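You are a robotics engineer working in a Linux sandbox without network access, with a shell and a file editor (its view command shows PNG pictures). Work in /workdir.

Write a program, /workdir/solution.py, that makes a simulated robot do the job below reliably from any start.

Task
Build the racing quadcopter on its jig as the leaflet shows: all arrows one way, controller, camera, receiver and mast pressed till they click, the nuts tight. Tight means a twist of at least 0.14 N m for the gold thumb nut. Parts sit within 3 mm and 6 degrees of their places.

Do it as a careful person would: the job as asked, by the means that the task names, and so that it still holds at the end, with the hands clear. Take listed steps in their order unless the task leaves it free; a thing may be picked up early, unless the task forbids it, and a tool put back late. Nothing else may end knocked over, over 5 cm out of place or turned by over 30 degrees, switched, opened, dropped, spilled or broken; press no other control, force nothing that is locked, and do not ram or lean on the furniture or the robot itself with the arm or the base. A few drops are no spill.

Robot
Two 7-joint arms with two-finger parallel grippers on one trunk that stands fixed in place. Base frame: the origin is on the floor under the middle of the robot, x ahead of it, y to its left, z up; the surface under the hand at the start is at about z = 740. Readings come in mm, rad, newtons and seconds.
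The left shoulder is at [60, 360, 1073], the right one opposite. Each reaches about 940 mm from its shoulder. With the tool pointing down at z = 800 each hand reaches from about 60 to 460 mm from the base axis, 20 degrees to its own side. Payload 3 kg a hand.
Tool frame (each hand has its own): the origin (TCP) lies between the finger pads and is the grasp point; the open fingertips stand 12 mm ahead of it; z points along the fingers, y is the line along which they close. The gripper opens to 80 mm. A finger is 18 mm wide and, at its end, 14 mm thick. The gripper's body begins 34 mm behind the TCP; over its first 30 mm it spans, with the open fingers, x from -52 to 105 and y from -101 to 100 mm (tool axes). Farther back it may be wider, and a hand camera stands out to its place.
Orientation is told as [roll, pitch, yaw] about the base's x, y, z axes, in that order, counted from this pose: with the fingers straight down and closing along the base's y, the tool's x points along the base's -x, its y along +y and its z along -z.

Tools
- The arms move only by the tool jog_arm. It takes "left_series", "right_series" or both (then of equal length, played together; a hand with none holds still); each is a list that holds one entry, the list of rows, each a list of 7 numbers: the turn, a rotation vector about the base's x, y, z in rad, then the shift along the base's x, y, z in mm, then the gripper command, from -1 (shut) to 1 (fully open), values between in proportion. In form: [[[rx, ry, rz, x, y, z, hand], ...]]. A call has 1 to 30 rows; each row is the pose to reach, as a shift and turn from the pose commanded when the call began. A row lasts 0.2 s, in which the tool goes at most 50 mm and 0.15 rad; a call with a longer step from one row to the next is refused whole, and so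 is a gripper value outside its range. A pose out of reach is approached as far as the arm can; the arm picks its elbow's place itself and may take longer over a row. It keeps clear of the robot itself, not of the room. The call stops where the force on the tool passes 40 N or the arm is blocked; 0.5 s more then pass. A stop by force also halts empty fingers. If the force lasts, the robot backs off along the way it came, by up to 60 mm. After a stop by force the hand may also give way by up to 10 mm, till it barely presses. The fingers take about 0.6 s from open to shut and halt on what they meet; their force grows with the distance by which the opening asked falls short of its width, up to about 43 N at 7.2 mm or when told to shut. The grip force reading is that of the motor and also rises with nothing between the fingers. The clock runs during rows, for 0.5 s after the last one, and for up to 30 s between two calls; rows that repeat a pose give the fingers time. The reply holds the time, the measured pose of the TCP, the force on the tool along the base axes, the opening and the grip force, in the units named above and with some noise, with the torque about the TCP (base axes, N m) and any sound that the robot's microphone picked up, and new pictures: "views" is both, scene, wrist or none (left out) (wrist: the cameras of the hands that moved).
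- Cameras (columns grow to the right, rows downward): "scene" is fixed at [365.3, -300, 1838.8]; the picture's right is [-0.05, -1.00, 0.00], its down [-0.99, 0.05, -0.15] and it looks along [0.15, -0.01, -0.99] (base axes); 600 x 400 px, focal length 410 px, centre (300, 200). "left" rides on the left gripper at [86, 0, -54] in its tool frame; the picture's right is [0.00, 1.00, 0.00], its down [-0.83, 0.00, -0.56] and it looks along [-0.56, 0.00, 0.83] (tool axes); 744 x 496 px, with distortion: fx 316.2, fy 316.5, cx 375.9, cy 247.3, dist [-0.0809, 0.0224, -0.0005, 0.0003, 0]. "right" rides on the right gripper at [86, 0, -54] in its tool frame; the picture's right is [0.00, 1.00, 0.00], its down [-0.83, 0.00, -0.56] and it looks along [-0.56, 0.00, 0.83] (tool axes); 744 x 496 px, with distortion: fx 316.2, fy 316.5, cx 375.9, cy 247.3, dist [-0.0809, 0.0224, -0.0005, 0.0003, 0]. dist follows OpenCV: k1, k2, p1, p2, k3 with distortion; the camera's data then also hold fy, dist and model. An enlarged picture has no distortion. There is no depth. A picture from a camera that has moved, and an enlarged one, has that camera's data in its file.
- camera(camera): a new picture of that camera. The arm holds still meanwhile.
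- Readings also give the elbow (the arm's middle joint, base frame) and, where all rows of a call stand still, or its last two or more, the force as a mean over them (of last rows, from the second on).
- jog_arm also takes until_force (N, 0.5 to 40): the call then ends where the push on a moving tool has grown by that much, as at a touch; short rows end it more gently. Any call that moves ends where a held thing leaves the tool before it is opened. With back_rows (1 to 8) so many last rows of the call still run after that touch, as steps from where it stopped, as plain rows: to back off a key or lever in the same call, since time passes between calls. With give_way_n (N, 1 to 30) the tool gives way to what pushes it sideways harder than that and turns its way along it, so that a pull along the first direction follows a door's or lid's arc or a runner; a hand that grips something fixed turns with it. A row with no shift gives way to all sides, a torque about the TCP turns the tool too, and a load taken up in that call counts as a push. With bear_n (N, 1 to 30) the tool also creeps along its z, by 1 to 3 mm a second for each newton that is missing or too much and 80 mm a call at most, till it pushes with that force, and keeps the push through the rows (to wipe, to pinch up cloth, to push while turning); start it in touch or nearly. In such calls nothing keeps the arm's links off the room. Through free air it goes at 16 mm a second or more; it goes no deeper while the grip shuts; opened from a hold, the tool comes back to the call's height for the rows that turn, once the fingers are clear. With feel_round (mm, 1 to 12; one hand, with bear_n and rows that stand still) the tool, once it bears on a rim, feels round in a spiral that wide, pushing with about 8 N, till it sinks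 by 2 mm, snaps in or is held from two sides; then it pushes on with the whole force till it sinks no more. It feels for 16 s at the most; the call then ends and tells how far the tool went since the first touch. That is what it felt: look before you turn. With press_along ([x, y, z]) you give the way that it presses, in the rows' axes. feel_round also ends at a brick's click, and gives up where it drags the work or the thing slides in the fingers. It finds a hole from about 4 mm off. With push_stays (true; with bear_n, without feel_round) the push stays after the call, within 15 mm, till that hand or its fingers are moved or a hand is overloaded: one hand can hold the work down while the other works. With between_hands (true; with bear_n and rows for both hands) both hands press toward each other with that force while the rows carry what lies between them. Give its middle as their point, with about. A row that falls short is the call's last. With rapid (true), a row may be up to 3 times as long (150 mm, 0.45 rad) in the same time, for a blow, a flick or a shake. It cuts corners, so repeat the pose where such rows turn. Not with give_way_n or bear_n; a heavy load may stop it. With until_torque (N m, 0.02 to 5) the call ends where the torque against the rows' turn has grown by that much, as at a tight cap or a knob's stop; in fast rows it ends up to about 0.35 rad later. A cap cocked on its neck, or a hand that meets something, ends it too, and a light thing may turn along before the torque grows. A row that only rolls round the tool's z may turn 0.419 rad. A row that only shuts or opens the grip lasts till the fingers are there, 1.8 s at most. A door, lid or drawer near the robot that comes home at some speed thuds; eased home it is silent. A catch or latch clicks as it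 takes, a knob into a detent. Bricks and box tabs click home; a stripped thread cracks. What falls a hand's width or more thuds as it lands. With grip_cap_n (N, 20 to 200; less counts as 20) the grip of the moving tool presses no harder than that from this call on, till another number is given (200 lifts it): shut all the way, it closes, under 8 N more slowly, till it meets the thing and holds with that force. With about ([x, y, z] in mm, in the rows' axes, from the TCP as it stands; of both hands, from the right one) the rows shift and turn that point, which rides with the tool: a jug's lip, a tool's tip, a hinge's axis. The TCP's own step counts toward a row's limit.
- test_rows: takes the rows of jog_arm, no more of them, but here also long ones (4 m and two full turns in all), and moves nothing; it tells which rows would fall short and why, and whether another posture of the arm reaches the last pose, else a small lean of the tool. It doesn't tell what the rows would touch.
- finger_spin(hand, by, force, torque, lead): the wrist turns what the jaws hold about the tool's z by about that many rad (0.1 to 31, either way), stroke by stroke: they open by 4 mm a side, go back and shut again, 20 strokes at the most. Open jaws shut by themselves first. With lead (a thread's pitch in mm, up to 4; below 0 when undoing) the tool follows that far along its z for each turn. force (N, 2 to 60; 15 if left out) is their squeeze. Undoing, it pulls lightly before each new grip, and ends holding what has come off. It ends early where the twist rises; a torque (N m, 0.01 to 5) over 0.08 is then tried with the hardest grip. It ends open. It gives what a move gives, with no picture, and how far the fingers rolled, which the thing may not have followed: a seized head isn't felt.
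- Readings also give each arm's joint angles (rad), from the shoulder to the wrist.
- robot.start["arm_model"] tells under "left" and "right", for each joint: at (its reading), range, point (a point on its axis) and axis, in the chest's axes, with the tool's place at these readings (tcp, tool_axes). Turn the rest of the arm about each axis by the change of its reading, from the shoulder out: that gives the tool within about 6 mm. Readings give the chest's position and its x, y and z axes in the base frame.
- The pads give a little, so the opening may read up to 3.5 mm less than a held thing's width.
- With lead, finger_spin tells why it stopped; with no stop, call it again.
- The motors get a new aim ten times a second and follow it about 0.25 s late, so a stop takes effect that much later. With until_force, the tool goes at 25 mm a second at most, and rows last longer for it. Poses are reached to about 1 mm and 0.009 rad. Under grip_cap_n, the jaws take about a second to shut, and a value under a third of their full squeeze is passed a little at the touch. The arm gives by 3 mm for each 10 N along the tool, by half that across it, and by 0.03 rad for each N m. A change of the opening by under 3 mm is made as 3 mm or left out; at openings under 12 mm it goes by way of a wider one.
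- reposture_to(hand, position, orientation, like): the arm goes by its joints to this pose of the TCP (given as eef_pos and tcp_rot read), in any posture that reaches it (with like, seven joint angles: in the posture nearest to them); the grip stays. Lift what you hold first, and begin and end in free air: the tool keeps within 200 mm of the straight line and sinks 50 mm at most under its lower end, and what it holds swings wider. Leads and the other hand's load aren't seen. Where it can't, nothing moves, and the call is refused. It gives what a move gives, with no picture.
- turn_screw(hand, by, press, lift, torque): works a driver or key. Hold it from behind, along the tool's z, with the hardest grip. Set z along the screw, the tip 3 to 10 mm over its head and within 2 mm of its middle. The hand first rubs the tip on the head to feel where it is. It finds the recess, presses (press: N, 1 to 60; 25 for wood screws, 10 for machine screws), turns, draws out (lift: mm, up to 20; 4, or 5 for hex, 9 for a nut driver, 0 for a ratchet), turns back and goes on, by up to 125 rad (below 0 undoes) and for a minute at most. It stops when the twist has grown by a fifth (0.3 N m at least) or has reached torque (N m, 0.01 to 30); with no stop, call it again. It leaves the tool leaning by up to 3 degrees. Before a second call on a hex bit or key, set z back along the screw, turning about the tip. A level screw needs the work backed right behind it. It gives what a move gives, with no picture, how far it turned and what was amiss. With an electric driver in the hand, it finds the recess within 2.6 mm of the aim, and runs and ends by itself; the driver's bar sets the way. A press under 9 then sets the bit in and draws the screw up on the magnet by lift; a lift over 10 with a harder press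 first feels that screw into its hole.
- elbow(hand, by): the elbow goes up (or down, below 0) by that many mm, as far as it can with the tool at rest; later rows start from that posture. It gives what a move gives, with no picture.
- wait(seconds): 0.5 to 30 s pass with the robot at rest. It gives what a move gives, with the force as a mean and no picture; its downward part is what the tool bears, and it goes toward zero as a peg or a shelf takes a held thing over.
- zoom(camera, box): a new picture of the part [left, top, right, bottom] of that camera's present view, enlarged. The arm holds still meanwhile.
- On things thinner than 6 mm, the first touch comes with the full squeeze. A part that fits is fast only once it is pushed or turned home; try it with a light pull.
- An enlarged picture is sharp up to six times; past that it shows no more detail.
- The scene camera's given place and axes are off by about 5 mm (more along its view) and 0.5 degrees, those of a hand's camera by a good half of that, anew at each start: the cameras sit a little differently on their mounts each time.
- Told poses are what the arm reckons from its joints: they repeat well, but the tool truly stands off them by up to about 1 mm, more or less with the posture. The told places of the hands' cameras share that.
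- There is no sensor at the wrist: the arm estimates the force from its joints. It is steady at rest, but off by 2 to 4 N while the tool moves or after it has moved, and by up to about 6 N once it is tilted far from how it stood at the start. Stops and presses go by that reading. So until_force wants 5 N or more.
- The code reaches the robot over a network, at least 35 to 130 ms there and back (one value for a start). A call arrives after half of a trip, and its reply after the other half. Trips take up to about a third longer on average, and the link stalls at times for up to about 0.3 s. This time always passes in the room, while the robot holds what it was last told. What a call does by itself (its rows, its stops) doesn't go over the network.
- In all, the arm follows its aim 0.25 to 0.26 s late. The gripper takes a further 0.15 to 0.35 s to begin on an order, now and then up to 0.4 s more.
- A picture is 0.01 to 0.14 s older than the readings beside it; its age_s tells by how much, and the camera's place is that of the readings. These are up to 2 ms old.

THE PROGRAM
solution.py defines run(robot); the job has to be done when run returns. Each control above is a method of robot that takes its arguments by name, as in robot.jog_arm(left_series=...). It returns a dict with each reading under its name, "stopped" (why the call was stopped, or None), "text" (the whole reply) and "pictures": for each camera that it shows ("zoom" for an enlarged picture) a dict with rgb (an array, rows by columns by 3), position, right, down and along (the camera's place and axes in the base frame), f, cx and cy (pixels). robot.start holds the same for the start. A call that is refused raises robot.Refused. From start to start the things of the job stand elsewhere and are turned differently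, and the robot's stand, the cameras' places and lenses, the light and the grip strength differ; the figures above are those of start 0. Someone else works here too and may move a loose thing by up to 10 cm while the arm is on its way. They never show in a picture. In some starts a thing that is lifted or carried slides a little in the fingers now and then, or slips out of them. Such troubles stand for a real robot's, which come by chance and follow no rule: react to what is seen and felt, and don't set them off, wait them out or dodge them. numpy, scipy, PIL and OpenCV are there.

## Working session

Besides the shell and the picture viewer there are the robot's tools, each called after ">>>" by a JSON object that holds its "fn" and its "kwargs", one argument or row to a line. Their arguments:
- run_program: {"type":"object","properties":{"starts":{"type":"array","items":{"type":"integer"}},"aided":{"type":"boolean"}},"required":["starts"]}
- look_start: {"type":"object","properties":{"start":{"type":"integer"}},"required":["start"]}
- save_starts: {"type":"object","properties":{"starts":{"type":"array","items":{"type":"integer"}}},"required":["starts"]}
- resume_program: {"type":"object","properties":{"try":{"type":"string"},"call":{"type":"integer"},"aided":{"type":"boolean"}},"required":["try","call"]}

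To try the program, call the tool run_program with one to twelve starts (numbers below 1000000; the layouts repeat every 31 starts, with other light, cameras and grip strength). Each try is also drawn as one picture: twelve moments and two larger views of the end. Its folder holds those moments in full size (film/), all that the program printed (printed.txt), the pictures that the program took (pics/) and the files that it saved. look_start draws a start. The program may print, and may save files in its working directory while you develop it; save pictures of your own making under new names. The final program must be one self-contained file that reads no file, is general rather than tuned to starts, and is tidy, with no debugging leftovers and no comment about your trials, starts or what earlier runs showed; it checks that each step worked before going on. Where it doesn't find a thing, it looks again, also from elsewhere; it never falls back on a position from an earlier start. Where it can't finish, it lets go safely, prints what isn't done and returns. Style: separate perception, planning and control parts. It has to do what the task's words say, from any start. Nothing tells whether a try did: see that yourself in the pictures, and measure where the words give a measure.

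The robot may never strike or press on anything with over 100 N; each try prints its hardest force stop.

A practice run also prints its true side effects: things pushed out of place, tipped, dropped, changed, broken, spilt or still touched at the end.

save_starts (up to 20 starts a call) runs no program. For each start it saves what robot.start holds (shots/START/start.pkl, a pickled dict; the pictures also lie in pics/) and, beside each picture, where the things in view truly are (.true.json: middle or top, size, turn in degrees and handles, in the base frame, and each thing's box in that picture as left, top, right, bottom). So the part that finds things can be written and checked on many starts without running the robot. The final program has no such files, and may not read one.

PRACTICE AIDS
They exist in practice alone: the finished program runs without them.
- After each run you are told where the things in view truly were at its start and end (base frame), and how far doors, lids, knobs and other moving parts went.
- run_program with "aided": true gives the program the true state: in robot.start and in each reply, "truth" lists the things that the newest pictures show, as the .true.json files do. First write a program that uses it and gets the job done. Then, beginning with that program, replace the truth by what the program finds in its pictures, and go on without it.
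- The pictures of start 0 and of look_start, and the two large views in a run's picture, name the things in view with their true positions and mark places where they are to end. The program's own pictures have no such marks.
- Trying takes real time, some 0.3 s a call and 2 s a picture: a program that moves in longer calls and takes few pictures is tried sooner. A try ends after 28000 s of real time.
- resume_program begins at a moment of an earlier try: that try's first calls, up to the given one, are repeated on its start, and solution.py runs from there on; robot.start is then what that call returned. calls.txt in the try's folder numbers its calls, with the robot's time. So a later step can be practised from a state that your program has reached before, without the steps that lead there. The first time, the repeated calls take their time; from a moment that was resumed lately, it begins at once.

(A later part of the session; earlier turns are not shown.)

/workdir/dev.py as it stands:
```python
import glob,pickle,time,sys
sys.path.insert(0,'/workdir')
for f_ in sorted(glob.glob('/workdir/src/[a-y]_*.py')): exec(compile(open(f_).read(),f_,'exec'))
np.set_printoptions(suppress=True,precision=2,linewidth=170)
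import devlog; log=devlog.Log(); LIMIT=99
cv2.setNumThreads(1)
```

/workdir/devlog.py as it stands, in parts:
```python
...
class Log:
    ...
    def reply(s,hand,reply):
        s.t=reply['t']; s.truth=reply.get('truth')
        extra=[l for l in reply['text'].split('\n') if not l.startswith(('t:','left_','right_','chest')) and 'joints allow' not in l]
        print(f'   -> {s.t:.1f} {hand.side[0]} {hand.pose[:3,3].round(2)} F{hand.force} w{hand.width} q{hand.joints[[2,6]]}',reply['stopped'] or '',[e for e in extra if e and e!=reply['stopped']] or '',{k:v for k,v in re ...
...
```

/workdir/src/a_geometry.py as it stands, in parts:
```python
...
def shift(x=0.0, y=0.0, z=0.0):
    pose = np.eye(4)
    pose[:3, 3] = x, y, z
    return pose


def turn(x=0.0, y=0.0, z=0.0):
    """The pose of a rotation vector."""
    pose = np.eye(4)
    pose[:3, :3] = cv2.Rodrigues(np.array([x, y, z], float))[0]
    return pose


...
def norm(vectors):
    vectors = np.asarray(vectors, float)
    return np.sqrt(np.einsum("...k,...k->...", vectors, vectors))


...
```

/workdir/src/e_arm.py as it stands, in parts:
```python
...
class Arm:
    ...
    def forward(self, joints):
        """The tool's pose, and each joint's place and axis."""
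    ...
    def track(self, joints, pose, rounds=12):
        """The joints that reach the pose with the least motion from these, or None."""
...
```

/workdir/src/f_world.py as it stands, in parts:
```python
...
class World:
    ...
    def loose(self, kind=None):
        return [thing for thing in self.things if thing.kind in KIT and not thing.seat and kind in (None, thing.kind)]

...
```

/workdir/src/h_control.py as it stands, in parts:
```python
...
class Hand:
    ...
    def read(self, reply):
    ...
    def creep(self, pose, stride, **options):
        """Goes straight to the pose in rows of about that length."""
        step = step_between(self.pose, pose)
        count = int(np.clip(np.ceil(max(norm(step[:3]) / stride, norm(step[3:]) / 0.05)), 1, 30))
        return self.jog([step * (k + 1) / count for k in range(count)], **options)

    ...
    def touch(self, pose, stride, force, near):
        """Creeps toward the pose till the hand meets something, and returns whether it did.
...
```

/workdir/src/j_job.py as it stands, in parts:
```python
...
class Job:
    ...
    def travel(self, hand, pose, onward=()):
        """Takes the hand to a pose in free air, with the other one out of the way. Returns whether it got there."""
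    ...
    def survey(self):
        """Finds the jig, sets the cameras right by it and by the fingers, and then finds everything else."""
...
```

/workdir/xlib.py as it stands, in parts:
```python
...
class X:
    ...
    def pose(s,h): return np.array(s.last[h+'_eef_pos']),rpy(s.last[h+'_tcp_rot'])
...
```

>>> {"fn": "run_program", "kwargs": {
  "starts": [31,35],
  "aided": true
}}

```text
start 31: the program crashed; ended at 750 s after 605 calls; force stops 3, the hardest at 45 N; side effects: none; picture: runs/015_start31/film.png
truly, at the start (base frame, mm): bottom plate middle [865.0, 10.0, 773.0], turned 122.0 degrees; orange motor arm middle [596.0, -559.0, 757.0], turned -65.0 degrees; orange motor arm middle [382.0, -407.0, 757.0], turned -124.0 degrees; white motor arm middle [409.0, -530.0, 757.0], turned -24.0 degrees; white motor arm middle [699.0, -591.0, 757.0], turned -85.0 degrees; grey deck plate middle [447.0, -219.0, 751.0], turned -172.0 degrees; blue power board middle [828.0, -591.0, 744.0], turned 133.0 degrees; purple standoff middle [801.0, -192.0, 755.0], turned -158.0 degrees; purple standoff middle [438.0, -151.0, 755.0], turned -21.0 degrees; purple standoff middle [390.0, 27.0, 755.0], turned 102.0 degrees; purple standoff middle [500.0, 17.0, 755.0], turned 179.0 degrees; top plate middle [466.0, -50.0, 755.0], turned 0.0 degrees; red flight controller middle [480.0, -612.0, 745.0], turned -83.0 degrees; yellow nose camera middle [644.0, -673.0, 749.0], turned 120.0 degrees; green tail receiver middle [514.0, -682.0, 748.0], turned 31.0 degrees; white compass mast middle [706.0, 87.0, 762.0], turned 77.0 degrees
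truly, at the end (base frame, mm): bottom plate middle [436.0, 113.0, 766.0], turned 18.0 degrees; orange motor arm middle [591.0, -549.0, 757.0], turned -66.0 degrees; orange motor arm middle [382.0, -407.0, 757.0], turned -124.0 degrees; white motor arm middle [409.0, -530.0, 757.0], turned -24.0 degrees; white motor arm middle [699.0, -591.0, 757.0], turned -85.0 degrees; grey deck plate middle [447.0, -219.0, 751.0], turned -172.0 degrees; blue power board middle [828.0, -591.0, 744.0], turned 133.0 degrees; purple standoff middle [698.0, -367.0, 752.0], turned -95.0 degrees; purple standoff middle [608.0, -374.0, 752.0], turned -50.0 degrees; purple standoff middle [609.0, -280.0, 752.0], turned 91.0 degrees; purple standoff middle [693.0, -277.0, 752.0], turned 90.0 degrees; top plate middle [651.0, -322.0, 774.0], turned -90.0 degrees; red flight controller middle [651.0, -320.0, 763.0], turned -90.0 degrees; yellow nose camera middle [644.0, -673.0, 749.0], turned 120.0 degrees; green tail receiver middle [514.0, -682.0, 748.0], turned 31.0 degrees; white compass mast middle [706.0, 87.0, 762.0], turned 77.0 degrees
  749.] orange arm
174 blocked camera [ 643. -673.  749.] orange arm
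194 blocked camera [ 643. -673.  749.] orange arm
212 blocked camera [ 643. -673.  749.] orange arm
231 blocked camera [ 643. -673.  749.] orange arm
250 blocked camera [ 643. -673.  749.] orange arm
269 blocked camera [ 643. -673.  749.] orange arm
289 blocked camera [ 643. -673.  749.] orange arm
308 blocked camera [ 643. -673.  749.] orange arm
327 blocked camera [ 643. -673.  749.] orange arm
345 blocked camera [ 643. -673.  749.] orange arm
364 blocked camera [ 643. -673.  749.] orange arm
383 SKIP the camera does not go onto its place
466 travel right stopped in row 2 (right hand): the force on the tool passed its limit at 40 N (the readings are from after the stop); the commanded pose is now the measured one [391.  27. 781.]
471 travel right stopped in row 2 (right hand): the force on the tool passed its limit at 42 N (the readings are from after the stop); the commanded pose is now the measured one [391.  27. 781.]
476 travel right stopped in row 2 (right hand): the force on the tool passed its limit at 45 N (the readings are from after the stop); the commanded pose is now the measured one [391.  27. 781.]
723 blocked nut [843. -12. 746.] None
723 SKIP the nut cannot be reached
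728 travel left no route [722.  82. 832.]
729 travel left no route [722.  82. 832.]
731 travel left no route [722.  82. 832.]
733 travel left no route [722.  82. 832.]
734 travel left no route [722.  82. 832.]
736 travel left no route [722.  82. 832.]
738 travel left no route [722.  82. 832.]
740 travel left no route [722.  82. 832.]
741 travel left no route [722.  82. 832.]
743 travel left no route [722.  82. 832.]
745 travel left no route [722.  82. 832.]
746 travel left no route [722.  82. 832.]
746 SKIP the mast does not go onto its place
748 travel left no route [ 360.  520. 1000.]
750 travel left no route [ 360.  520. 1000.]
Traceback (most recent call last):
  File "solution.py", line 9, in run
    job.withdraw()
    ~~~~~~~~~~~~^^
  File "/workdir/src/j_job.py", line 426, in withdraw
    self.park(hand)
    ~~~~~~~~~^^^^^^
  File "/workdir/src/j_job.py", line 57, in park
    raise Unfinished(f"the {hand.side} arm finds no way back")
<run_path>.Unfinished: the left arm finds no way back

start 35: the program ran to its end; ended at 1201 s after 664 calls; force stops 2, the hardest at 40 N; side effects: none; picture: runs/015_start35/film.png
truly, at the start (base frame, mm): bottom plate middle [478.0, -3.0, 766.0], turned -88.0 degrees; orange motor arm middle [651.0, -376.0, 757.0], turned -89.0 degrees; orange motor arm middle [361.0, -248.0, 757.0], turned -45.0 degrees; white motor arm middle [839.0, -435.0, 757.0], turned -87.0 degrees; white motor arm middle [742.0, -364.0, 757.0], turned -60.0 degrees; grey deck plate middle [515.0, 199.0, 761.0], turned -166.0 degrees; blue power board middle [370.0, -402.0, 744.0], turned -13.0 degrees; purple standoff middle [673.0, 287.0, 755.0], turned -105.0 degrees; purple standoff middle [832.0, 199.0, 755.0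], turned 99.0 degrees; purple standoff middle [781.0, 208.0, 755.0], turned 43.0 degrees; purple standoff middle [616.0, -141.0, 761.0], turned -114.0 degrees; top plate middle [669.0, 60.0, 760.0], turned 83.0 degrees; red flight controller middle [588.0, -332.0, 745.0], turned -179.0 degrees; yellow nose camera middle [436.0, -503.0, 749.0], turned 149.0 degrees; green tail receiver middle [483.0, -438.0, 748.0], turned -106.0 degrees; white compass mast middle [737.0, 268.0, 762.0], turned -112.0 degrees
truly, at the end (base frame, mm): bottom plate middle [650.0, -123.0, 784.0], turned -90.0 degrees; orange motor arm middle [704.0, -192.0, 778.0], turned -45.0 degrees; orange motor arm middle [597.0, -192.0, 778.0], turned -134.0 degrees; white motor arm middle [595.0, -49.0, 778.0], turned 137.0 degrees; white motor arm middle [705.0, -48.0, 778.0], turned 45.0 degrees; grey deck plate middle [650.0, -122.0, 777.0], turned -90.0 degrees; blue power board middle [650.0, -116.0, 774.0], turned -90.0 degrees; purple standoff middle [628.0, -80.0, 784.0], turned -123.0 degrees; purple standoff middle [672.0, -80.0, 784.0], turned 94.0 degrees; purple standoff middle [629.0, -160.0, 784.0], turned 72.0 degrees; top plate middle [650.0, -122.0, 805.0], turned -90.0 degrees; red flight controller middle [650.0, -120.0, 784.0], turned -90.0 degrees; yellow nose camera middle [436.0, -503.0, 749.0], turned 149.0 degrees; green tail receiver middle [650.0, -53.0, 777.0], turned -90.0 degrees; white compass mast middle [650.0, -120.0, 824.0], turned -117.0 degrees; gold thumb nut middle [628.0, -80.0, 808.0], turned 97.0 degrees
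529 blocked camera [ 435. -504.  749.] None
529 SKIP the camera cannot be reached
771 blocked nut [ 800. -162.  745.] None
771 SKIP the nut cannot be reached
955 blocked nut [ 800. -162.  745.] None
955 SKIP the nut cannot be reached
```

```bash
cd /workdir; grep -E "aligned|probed|down \[|pressed|spun|SEATED|no entry|bumped|missed|lost|build" runs/015_start35/log.txt | grep -v "set down" | cut -c1-250 | sed -n '21,200p' | sed 's/stopped in row/STOP/; s/(right hand): the force on the tool changed by as much as was asked.*//' | awk '!/aligned|build/ || 0' | head -70; grep -c . runs/015_start35/calls_log.txt; grep -i "sound\|click\|thud" runs/015_start35/calls_log.txt | cut -c1-60,200-420 | head
```

```text
 294.2   probed [ 0.12 -0.2  -3.41 -0.32 -0.46 -0.28] [-0.5 -0.2  0.7] None
 298.2   down [-0.18 -0.4   0.09 -0.03  0.06  0.17] [-1.6 -2.2  7.5] None
 301.4 SEATED white arm
 357.2   probed [ 0.45 -0.24 -4.05  0.15 -0.24 -0.04] [-1.  -1.   0.9] None
 360.8   down [ 0.45 -0.34 -0.15  0.15 -0.12 -0.04] [-2.9 -0.4  5.3] None
 363.0 SEATED deck plate
 428.1   probed [ 0.43  0.42 -4.95 -0.29  0.12 -0.17] [-0.7 -0.6  1.3] None
 429.9   down [ 0.13  0.62  0.75 -0.18 -0.4  -0.17] [-2.9 -1.1  7.1] None
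 432.7 SEATED power board
 458.1   probed [-0.27  0.73 -4.04 -0.19  0.12 -0.11] [-0.5  0.2  1.2] None
 459.6   down [ 0.33  0.73  2.16 -0.19  0.12 -0.11] [-0.6 -0.2  2. ] STOP 3 
 462.5   pressed [ 0.43  0.23  0.96 -0.02 -0.28  0.01] [-0.5 -0.2  4. ] STOP 11 
 464.9 SEATED controller
 522.0   probed [ 0.25  0.23 -3.54 -0.25  0.04 -0.12] [-1.1 -0.3  1.1] None
 523.0   down [ 0.55  0.33  1.16  0.26 -0.36 -0.01] [-1.2 -0.8  8.7] None
 526.1   pressed [ 0.75  0.43 -0.14 -0.64  0.04 -0.12] [-1.6 -0.7  4.4] STOP 11 
 528.7 SEATED receiver
 553.4   probed [ 0.99 -0.31 -3.83 -0.4   0.24  0.  ] [-0.7 -0.2  1.5] None
 556.8   down [ 0.39 -0.01  0.37 -0.03 -0.37 -0.  ] [-0.2 -0.2  6.3] None
 560.2 SEATED standoff
 612.3   probed [-0.46  0.3  -3.34 -0.32  0.22 -0.  ] [0.9 0.2 1.7] None
 615.9   down [ 0.74 -0.1  -0.34  0.08 -0.01 -0.  ] [-0.2 -0.1  0.7] STOP 14 
 618.3 SEATED standoff
 672.5   probed [ 0.42 -0.93 -3.78  0.01 -0.09 -0.23] [-1.   0.2  0.8] None
 675.9   down [ 0.12  0.57  0.02 -0.16 -0.25 -0.17] [-0.5 -0.1  6.3] None
 678.7 SEATED standoff
 732.6   probed [ 0.03 -0.06 -3.38  0.06 -0.01  0.06] [-0.5  2.5  0.5] None
 736.0   down [ 0.03  0.84  0.12 -0.14 -0.07 -0.06] [-2.5  0.8  7.8] None
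 739.3 SEATED standoff
 766.7   probed [-0.18  0.59 -3.92 -0.23 -0.07  0.01] [ 0.6 -0.9  1.5] None
 768.1   down [ 0.42 -0.21 -0.12  0.06 -0.07  0.01] [-0.2  0.2  5.5] None
 770.7 SEATED top plate
 793.4   probed [ 0.46  0.16 -3.55  0.01  0.05  0.  ] [0.5 1.2 0.7] None
 794.7   down [0.56 0.56 4.05 0.01 0.05 0.  ] [-0.9  0.1  0.7] STOP 3 
 856.1   spun [0.36 0.46 2.85] t: 856.1 | left_eef_pos: [360.2, 519.7, 1000.9] | left_tcp_rot: [-0.002, 0.003, -0.002] | left_force: [1.3, 1.2, -0.7] | left_mean force: [1.36, 1.2, -0.66] | left_wrist_torque: [-0.15, 0.2, -0.13] | left_width: 22.1 | 
 917.2   spun [0.06 0.66 0.65] t: 917.2 | left_eef_pos: [360.2, 519.7, 1000.9] | left_tcp_rot: [-0.002, 0.003, -0.002] | left_force: [1.6, -2.1, 0.7] | left_mean force: [1.53, -2.15, 0.61] | left_wrist_torque: [0.18, 0.27, -0.15] | left_width: 22.1 |
 952.4   spun [-0.34  0.16  0.75] t: 952.4 | left_eef_pos: [360.1, 519.8, 1000.9] | left_tcp_rot: [-0.002, 0.003, -0.002] | left_force: [1.7, -1.0, 1.0] | left_mean force: [1.69, -1.04, 1.01] | left_wrist_torque: [0.07, 0.23, -0.15] | left_width: 22.
 954.8 SEATED nut
 976.4   probed [ 0.75 -0.04 -3.83  0.15 -0.01  0.22] [0.2 0.1 0.3] None
 977.8   down [ 0.75 -0.04  4.47  0.15 -0.01  0.22] [-0.5  0.3  1.3] STOP 3 
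1040.0   spun [ 0.75 -0.44  2.57] t: 1040.0 | left_eef_pos: [360.1, 519.7, 1000.9] | left_tcp_rot: [-0.002, 0.003, -0.002] | left_force: [3.2, 0.9, 2.1] | left_mean force: [3.12, 0.91, 2.13] | left_wrist_torque: [-0.03, 0.21, -0.11] | left_width: 22.
1099.9   spun [ 0.65 -0.64  1.77] t: 1099.9 | left_eef_pos: [360.2, 519.7, 1000.9] | left_tcp_rot: [-0.002, 0.003, -0.002] | left_force: [3.1, 0.7, 0.7] | left_mean force: [3.1, 0.71, 0.7] | left_wrist_torque: [-0.1, 0.25, -0.15] | left_width: 22.1 |
1135.5   spun [ 0.95 -0.04  1.57] t: 1135.5 | left_eef_pos: [360.2, 519.7, 1000.9] | left_tcp_rot: [-0.002, 0.003, -0.002] | left_force: [0.7, 0.2, 1.4] | left_mean force: [0.67, 0.22, 1.32] | left_wrist_torque: [0.04, -0.03, -0.17] | left_width: 22.
1138.0 SEATED nut
1189.9   probed [-0.32 -0.05 -3.62  0.17  0.14 -0.  ] [-0.6 -1.   0.9] None
1191.1   down [ 0.68  0.25  1.18  0.06  0.14 -0.  ] [-3.3 -1.8  8.6] None
1194.0   pressed [ 0.38  0.35  0.08 -0.06 -0.14  0.11] [-5.2 -0.3  3.9] STOP 11 
1196.8 SEATED mast
1540
```

View /workdir/runs/015_start35/film.png

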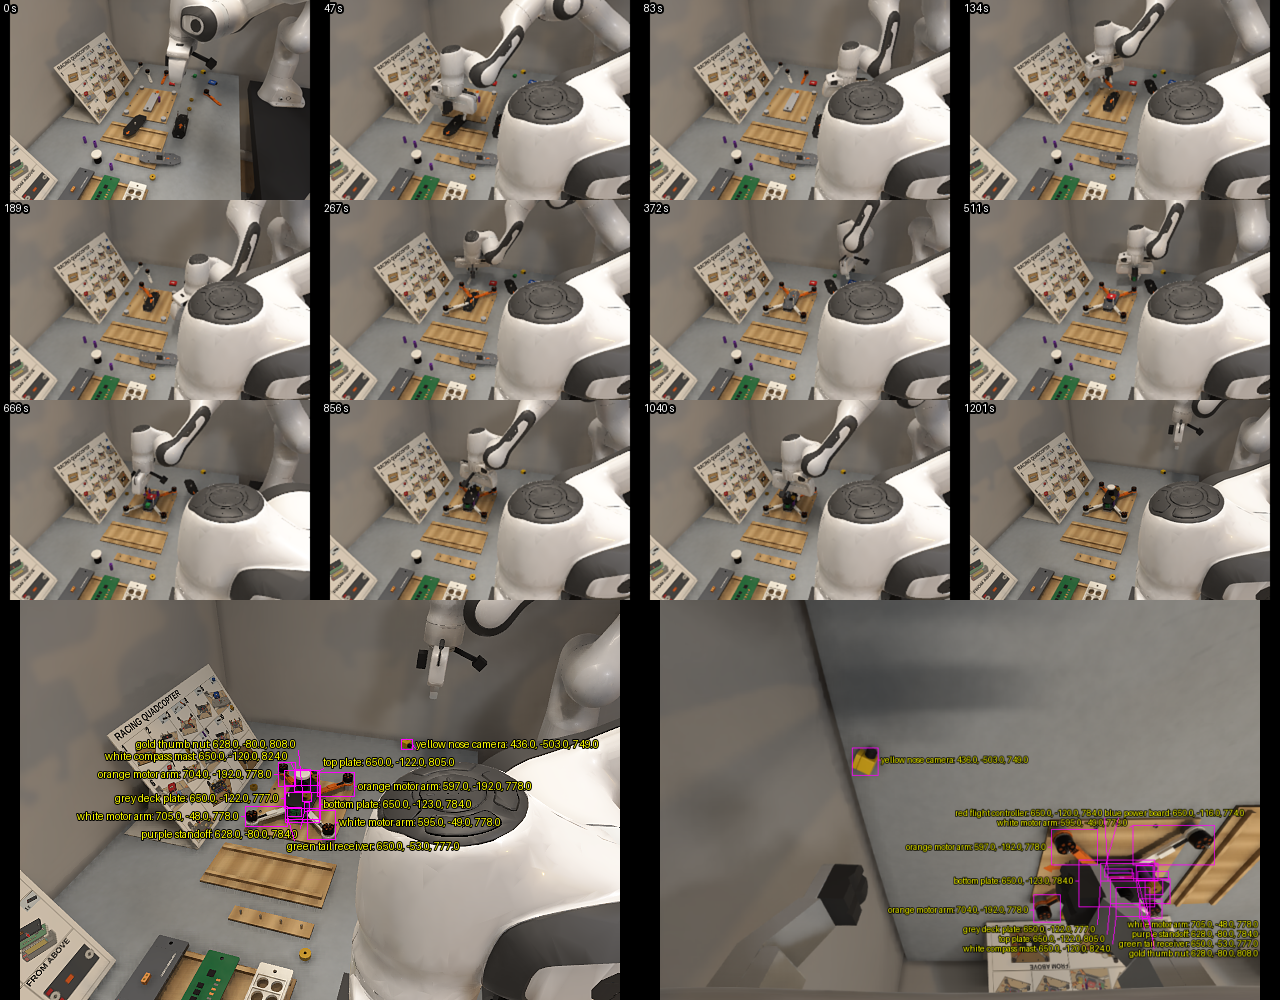

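```bash
cd /workdir && grep -B1 "  pressed" runs/015_start35/calls_log.txt | grep -- "->" | cut -c1-700; echo; grep -B1 "  spun" runs/015_start35/calls_log.txt | grep -- "->" | cut -c1-620; grep "passed its limit" runs/015_start35/calls_log.txt | cut -c1-150;  grep -B3 "passed its limit" runs/015_start35/calls_log.txt | cut -c1-130
```

```text
   -> 462.5 r [ 649.2 -119.9  791.9] F[-0.5 -0.2  4. ] w40.6 q[ 0.35 -2.51] stopped in row 11 (right hand): the force on the tool changed by as much as was asked; the commanded pose now lies on the row's line, as far along as the tool got ['heard: snap', 'stops so far: 2, the hardest at 40 N'] {'heard': 'snap', 'stops so far': '2, the hardest at 40 N', 'stopped in row 11 (right hand)': "the force on the tool changed by as much as was asked; the commanded pose now lies on the row's line, as far along as the tool got"}
   -> 526.1 r [650.5 -60.6 784.7] F[-1.6 -0.7  4.4] w18.7 q[ 0.32 -0.87] stopped in row 11 (right hand): the force on the tool changed by as much as was asked; the commanded pose now lies on the row's line, as far along as the tool got ['heard: snap', 'stops so far: 2, the hardest at 40 N'] {'heard': 'snap', 'stops so far': '2, the hardest at 40 N', 'stopped in row 11 (right hand)': "the force on the tool changed by as much as was asked; the commanded pose now lies on the row's line, as far along as the tool got"}
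   -> 1194.0 r [ 650.6 -119.8  846.1] F[-5.2 -0.3  3.9] w36.4 q[0.2  0.48] stopped in row 11 (right hand): the force on the tool changed by as much as was asked; the commanded pose now lies on the row's line, as far along as the tool got ['heard: snap', 'stops so far: 2, the hardest at 40 N'] {'heard': 'snap', 'stops so far': '2, the hardest at 40 N', 'stopped in row 11 (right hand)': "the force on the tool changed by as much as was asked; the commanded pose now lies on the row's line, as far along as the tool got"}

   -> 856.1 r [ 628.2 -160.1  819.4] F[-1.   0.5  1. ] w32.8 q[-0.32  2.06]  ['stops so far: 2, the hardest at 40 N', 'fingers rolled: 17.628', 'strokes: 7'] {'right_mean force': [-1.01, 0.59, 0.96], 'stops so far': '2, the hardest at 40 N', 'fingers rolled': 17.628, 'strokes': 7}
   -> 917.2 r [ 627.9 -159.9  817.2] F[-0.3 -1.1  0.1] w32.0 q[-0.32  2.06]  ['stops so far: 2, the hardest at 40 N', 'fingers rolled: 15.708', 'strokes: 6'] {'right_mean force': [-0.41, -1.12, -0.04], 'stops so far': '2, the hardest at 40 N', 'fingers rolled': 15.708, 'strokes': 6}
   -> 952.4 r [ 627.5 -160.4  817.3] F[-0.1  0.6  0.9] w30.9 q[ 0.15 -0.11] the twist at the wrist rose to the torque asked for ['stops so far: 2, the hardest at 40 N', 'fingers rolled: 4.346', 'strokes: 4', 'stopped: the twist at the wrist rose to the torque asked for'] {'right_mean force': [-0.02, 0.51, 0.96], 'stops so far': '2, the hardest at 40 N', 'fingers rolled': 4.346, 'strokes': 4}
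   -> 1040.0 r [628.  -80.4 818.3] F[-1.3 -0.9  0.7] w32.0 q[-0.27  2.03]  ['stops so far: 2, the hardest at 40 N', 'fingers rolled: 17.453', 'strokes: 7'] {'right_mean force': [-1.3, -0.96, 0.69], 'stops so far': '2, the hardest at 40 N', 'fingers rolled': 17.453, 'strokes': 7}
   -> 1099.9 r [627.9 -80.6 817.5] F[-1.   0.2 -0.6] w30.9 q[-0.28  2.03]  ['stops so far: 2, the hardest at 40 N', 'fingers rolled: 15.708', 'strokes: 6'] {'right_mean force': [-0.88, 0.27, -0.6], 'stops so far': '2, the hardest at 40 N', 'fingers rolled': 15.708, 'strokes': 6}
   -> 1135.5 r [628.2 -80.  817.3] F[-0.3 -0.7 -0.3] w31.2 q[0.15 0.04] the twist at the wrist rose to the torque asked for ['stops so far: 2, the hardest at 40 N', 'fingers rolled: 4.346', 'strokes: 4', 'stopped: the twist at the wrist rose to the torque asked for'] {'right_mean force': [-0.15, -0.61, -0.37], 'stops so far': '2, the hardest at 40 N', 'fingers rolled': 4.346, 'strokes': 4}
   -> 159.9 r [ 363.7 -251.9  754.4] F[-0.9 -0.4  0.6] w28.9 q[ 0.46 -2.55] stopped in row 4 (right hand): the force on the tool passed its limit at 4
   -> 380.9 r [ 378.  -404.5  754.1] F[-0.9 -1.5  0.4] w54.1 q[-0.52 -0.35] stopped in row 4 (right hand): the force on the tool passed its limit at 4
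   jog right n=2 last=[-0.    0.   -0.   -0.14  0.56 -7.26 -0.29] {'until_force': 9}
   -> 158.6 r [ 363.7 -250.5  755.5] F[-1.4 -0.5  1.4] w28.9 q[ 0.46 -2.55]   
   jog right n=5 last=[-0.    0.   -0.   -0.34 -0.54 -6.76 -0.29] {'until_force': 5}
   -> 159.9 r [ 363.7 -251.9  754.4] F[-0.9 -0.4  0.6] w28.9 q[ 0.46 -2.55] stopped in row 4 (right hand): the force on the tool p
--
   jog right n=2 last=[-0.   -0.    0.   -0.19 -0.28 -6.56  0.35] {'until_force': 9}
   -> 379.6 r [ 378.2 -404.7  756.2] F[-0.9 -0.6  0.4] w54.1 q[-0.53 -0.34]  ['stops so far: 1, the hardest at 40 N'] {'stops so f
   jog right n=5 last=[ 0.    0.01  0.   -0.09  0.72 -7.46  0.35] {'until_force': 5}
   -> 380.9 r [ 378.  -404.5  754.1] F[-0.9 -1.5  0.4] w54.1 q[-0.52 -0.35] stopped in row 4 (right hand): the force on the tool p
```

```bash
cd /workdir
cat > solution.py <<'EOF'
exec(open('/workdir/dev.py').read())
log.say=log
def run(robot):
    job=Job(robot); job.survey(); h=job.right; w=job.world
    edge=w.walls[0][1]+4; out=[]
    T=shift(480,-edge+150,900)@TOOL_DOWN
    if job.travel(h,T):
        h.creep(shift(y=-35)@T,5); h.touch(shift(y=-95)@T,2,6,-1); out+=[round(-h.pose[1,3]+w.jig.pose[1,3],1),(h.stopped or '')[32:50]]; h.go(T)
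    print('edge-jig',round(edge+w.jig.pose[1,3]),'tcp at touch',out,'far',[round(d-w.jig.pose[0,3]) for o,d in w.walls[1:]],'missing',dict(KIT-Counter(t.kind for t in w.things)))
    if abs(w.jig.pose[1,3]+120)<5 and len(w.loose())%2==0 or 1:
        T=shift(700,-330,900)@turn(y=-45*DEG)@TOOL_DOWN
        if job.travel(h,T):
            r=robot.test_rows(right_series=[[[0,0,0,170+4*k,0,-100,1] for k in range(30)]]); log(r['text'][-1500:])
            log([round(norm(h.arm.forward(q)[1][5]-h.arm.shoulder)) if q is not None else None for k in range(30) for q in [h.arm.track(h.joints,shift(170+4*k,0,-100)@h.pose,60)]])
EOF
```

```text
(no output)
```

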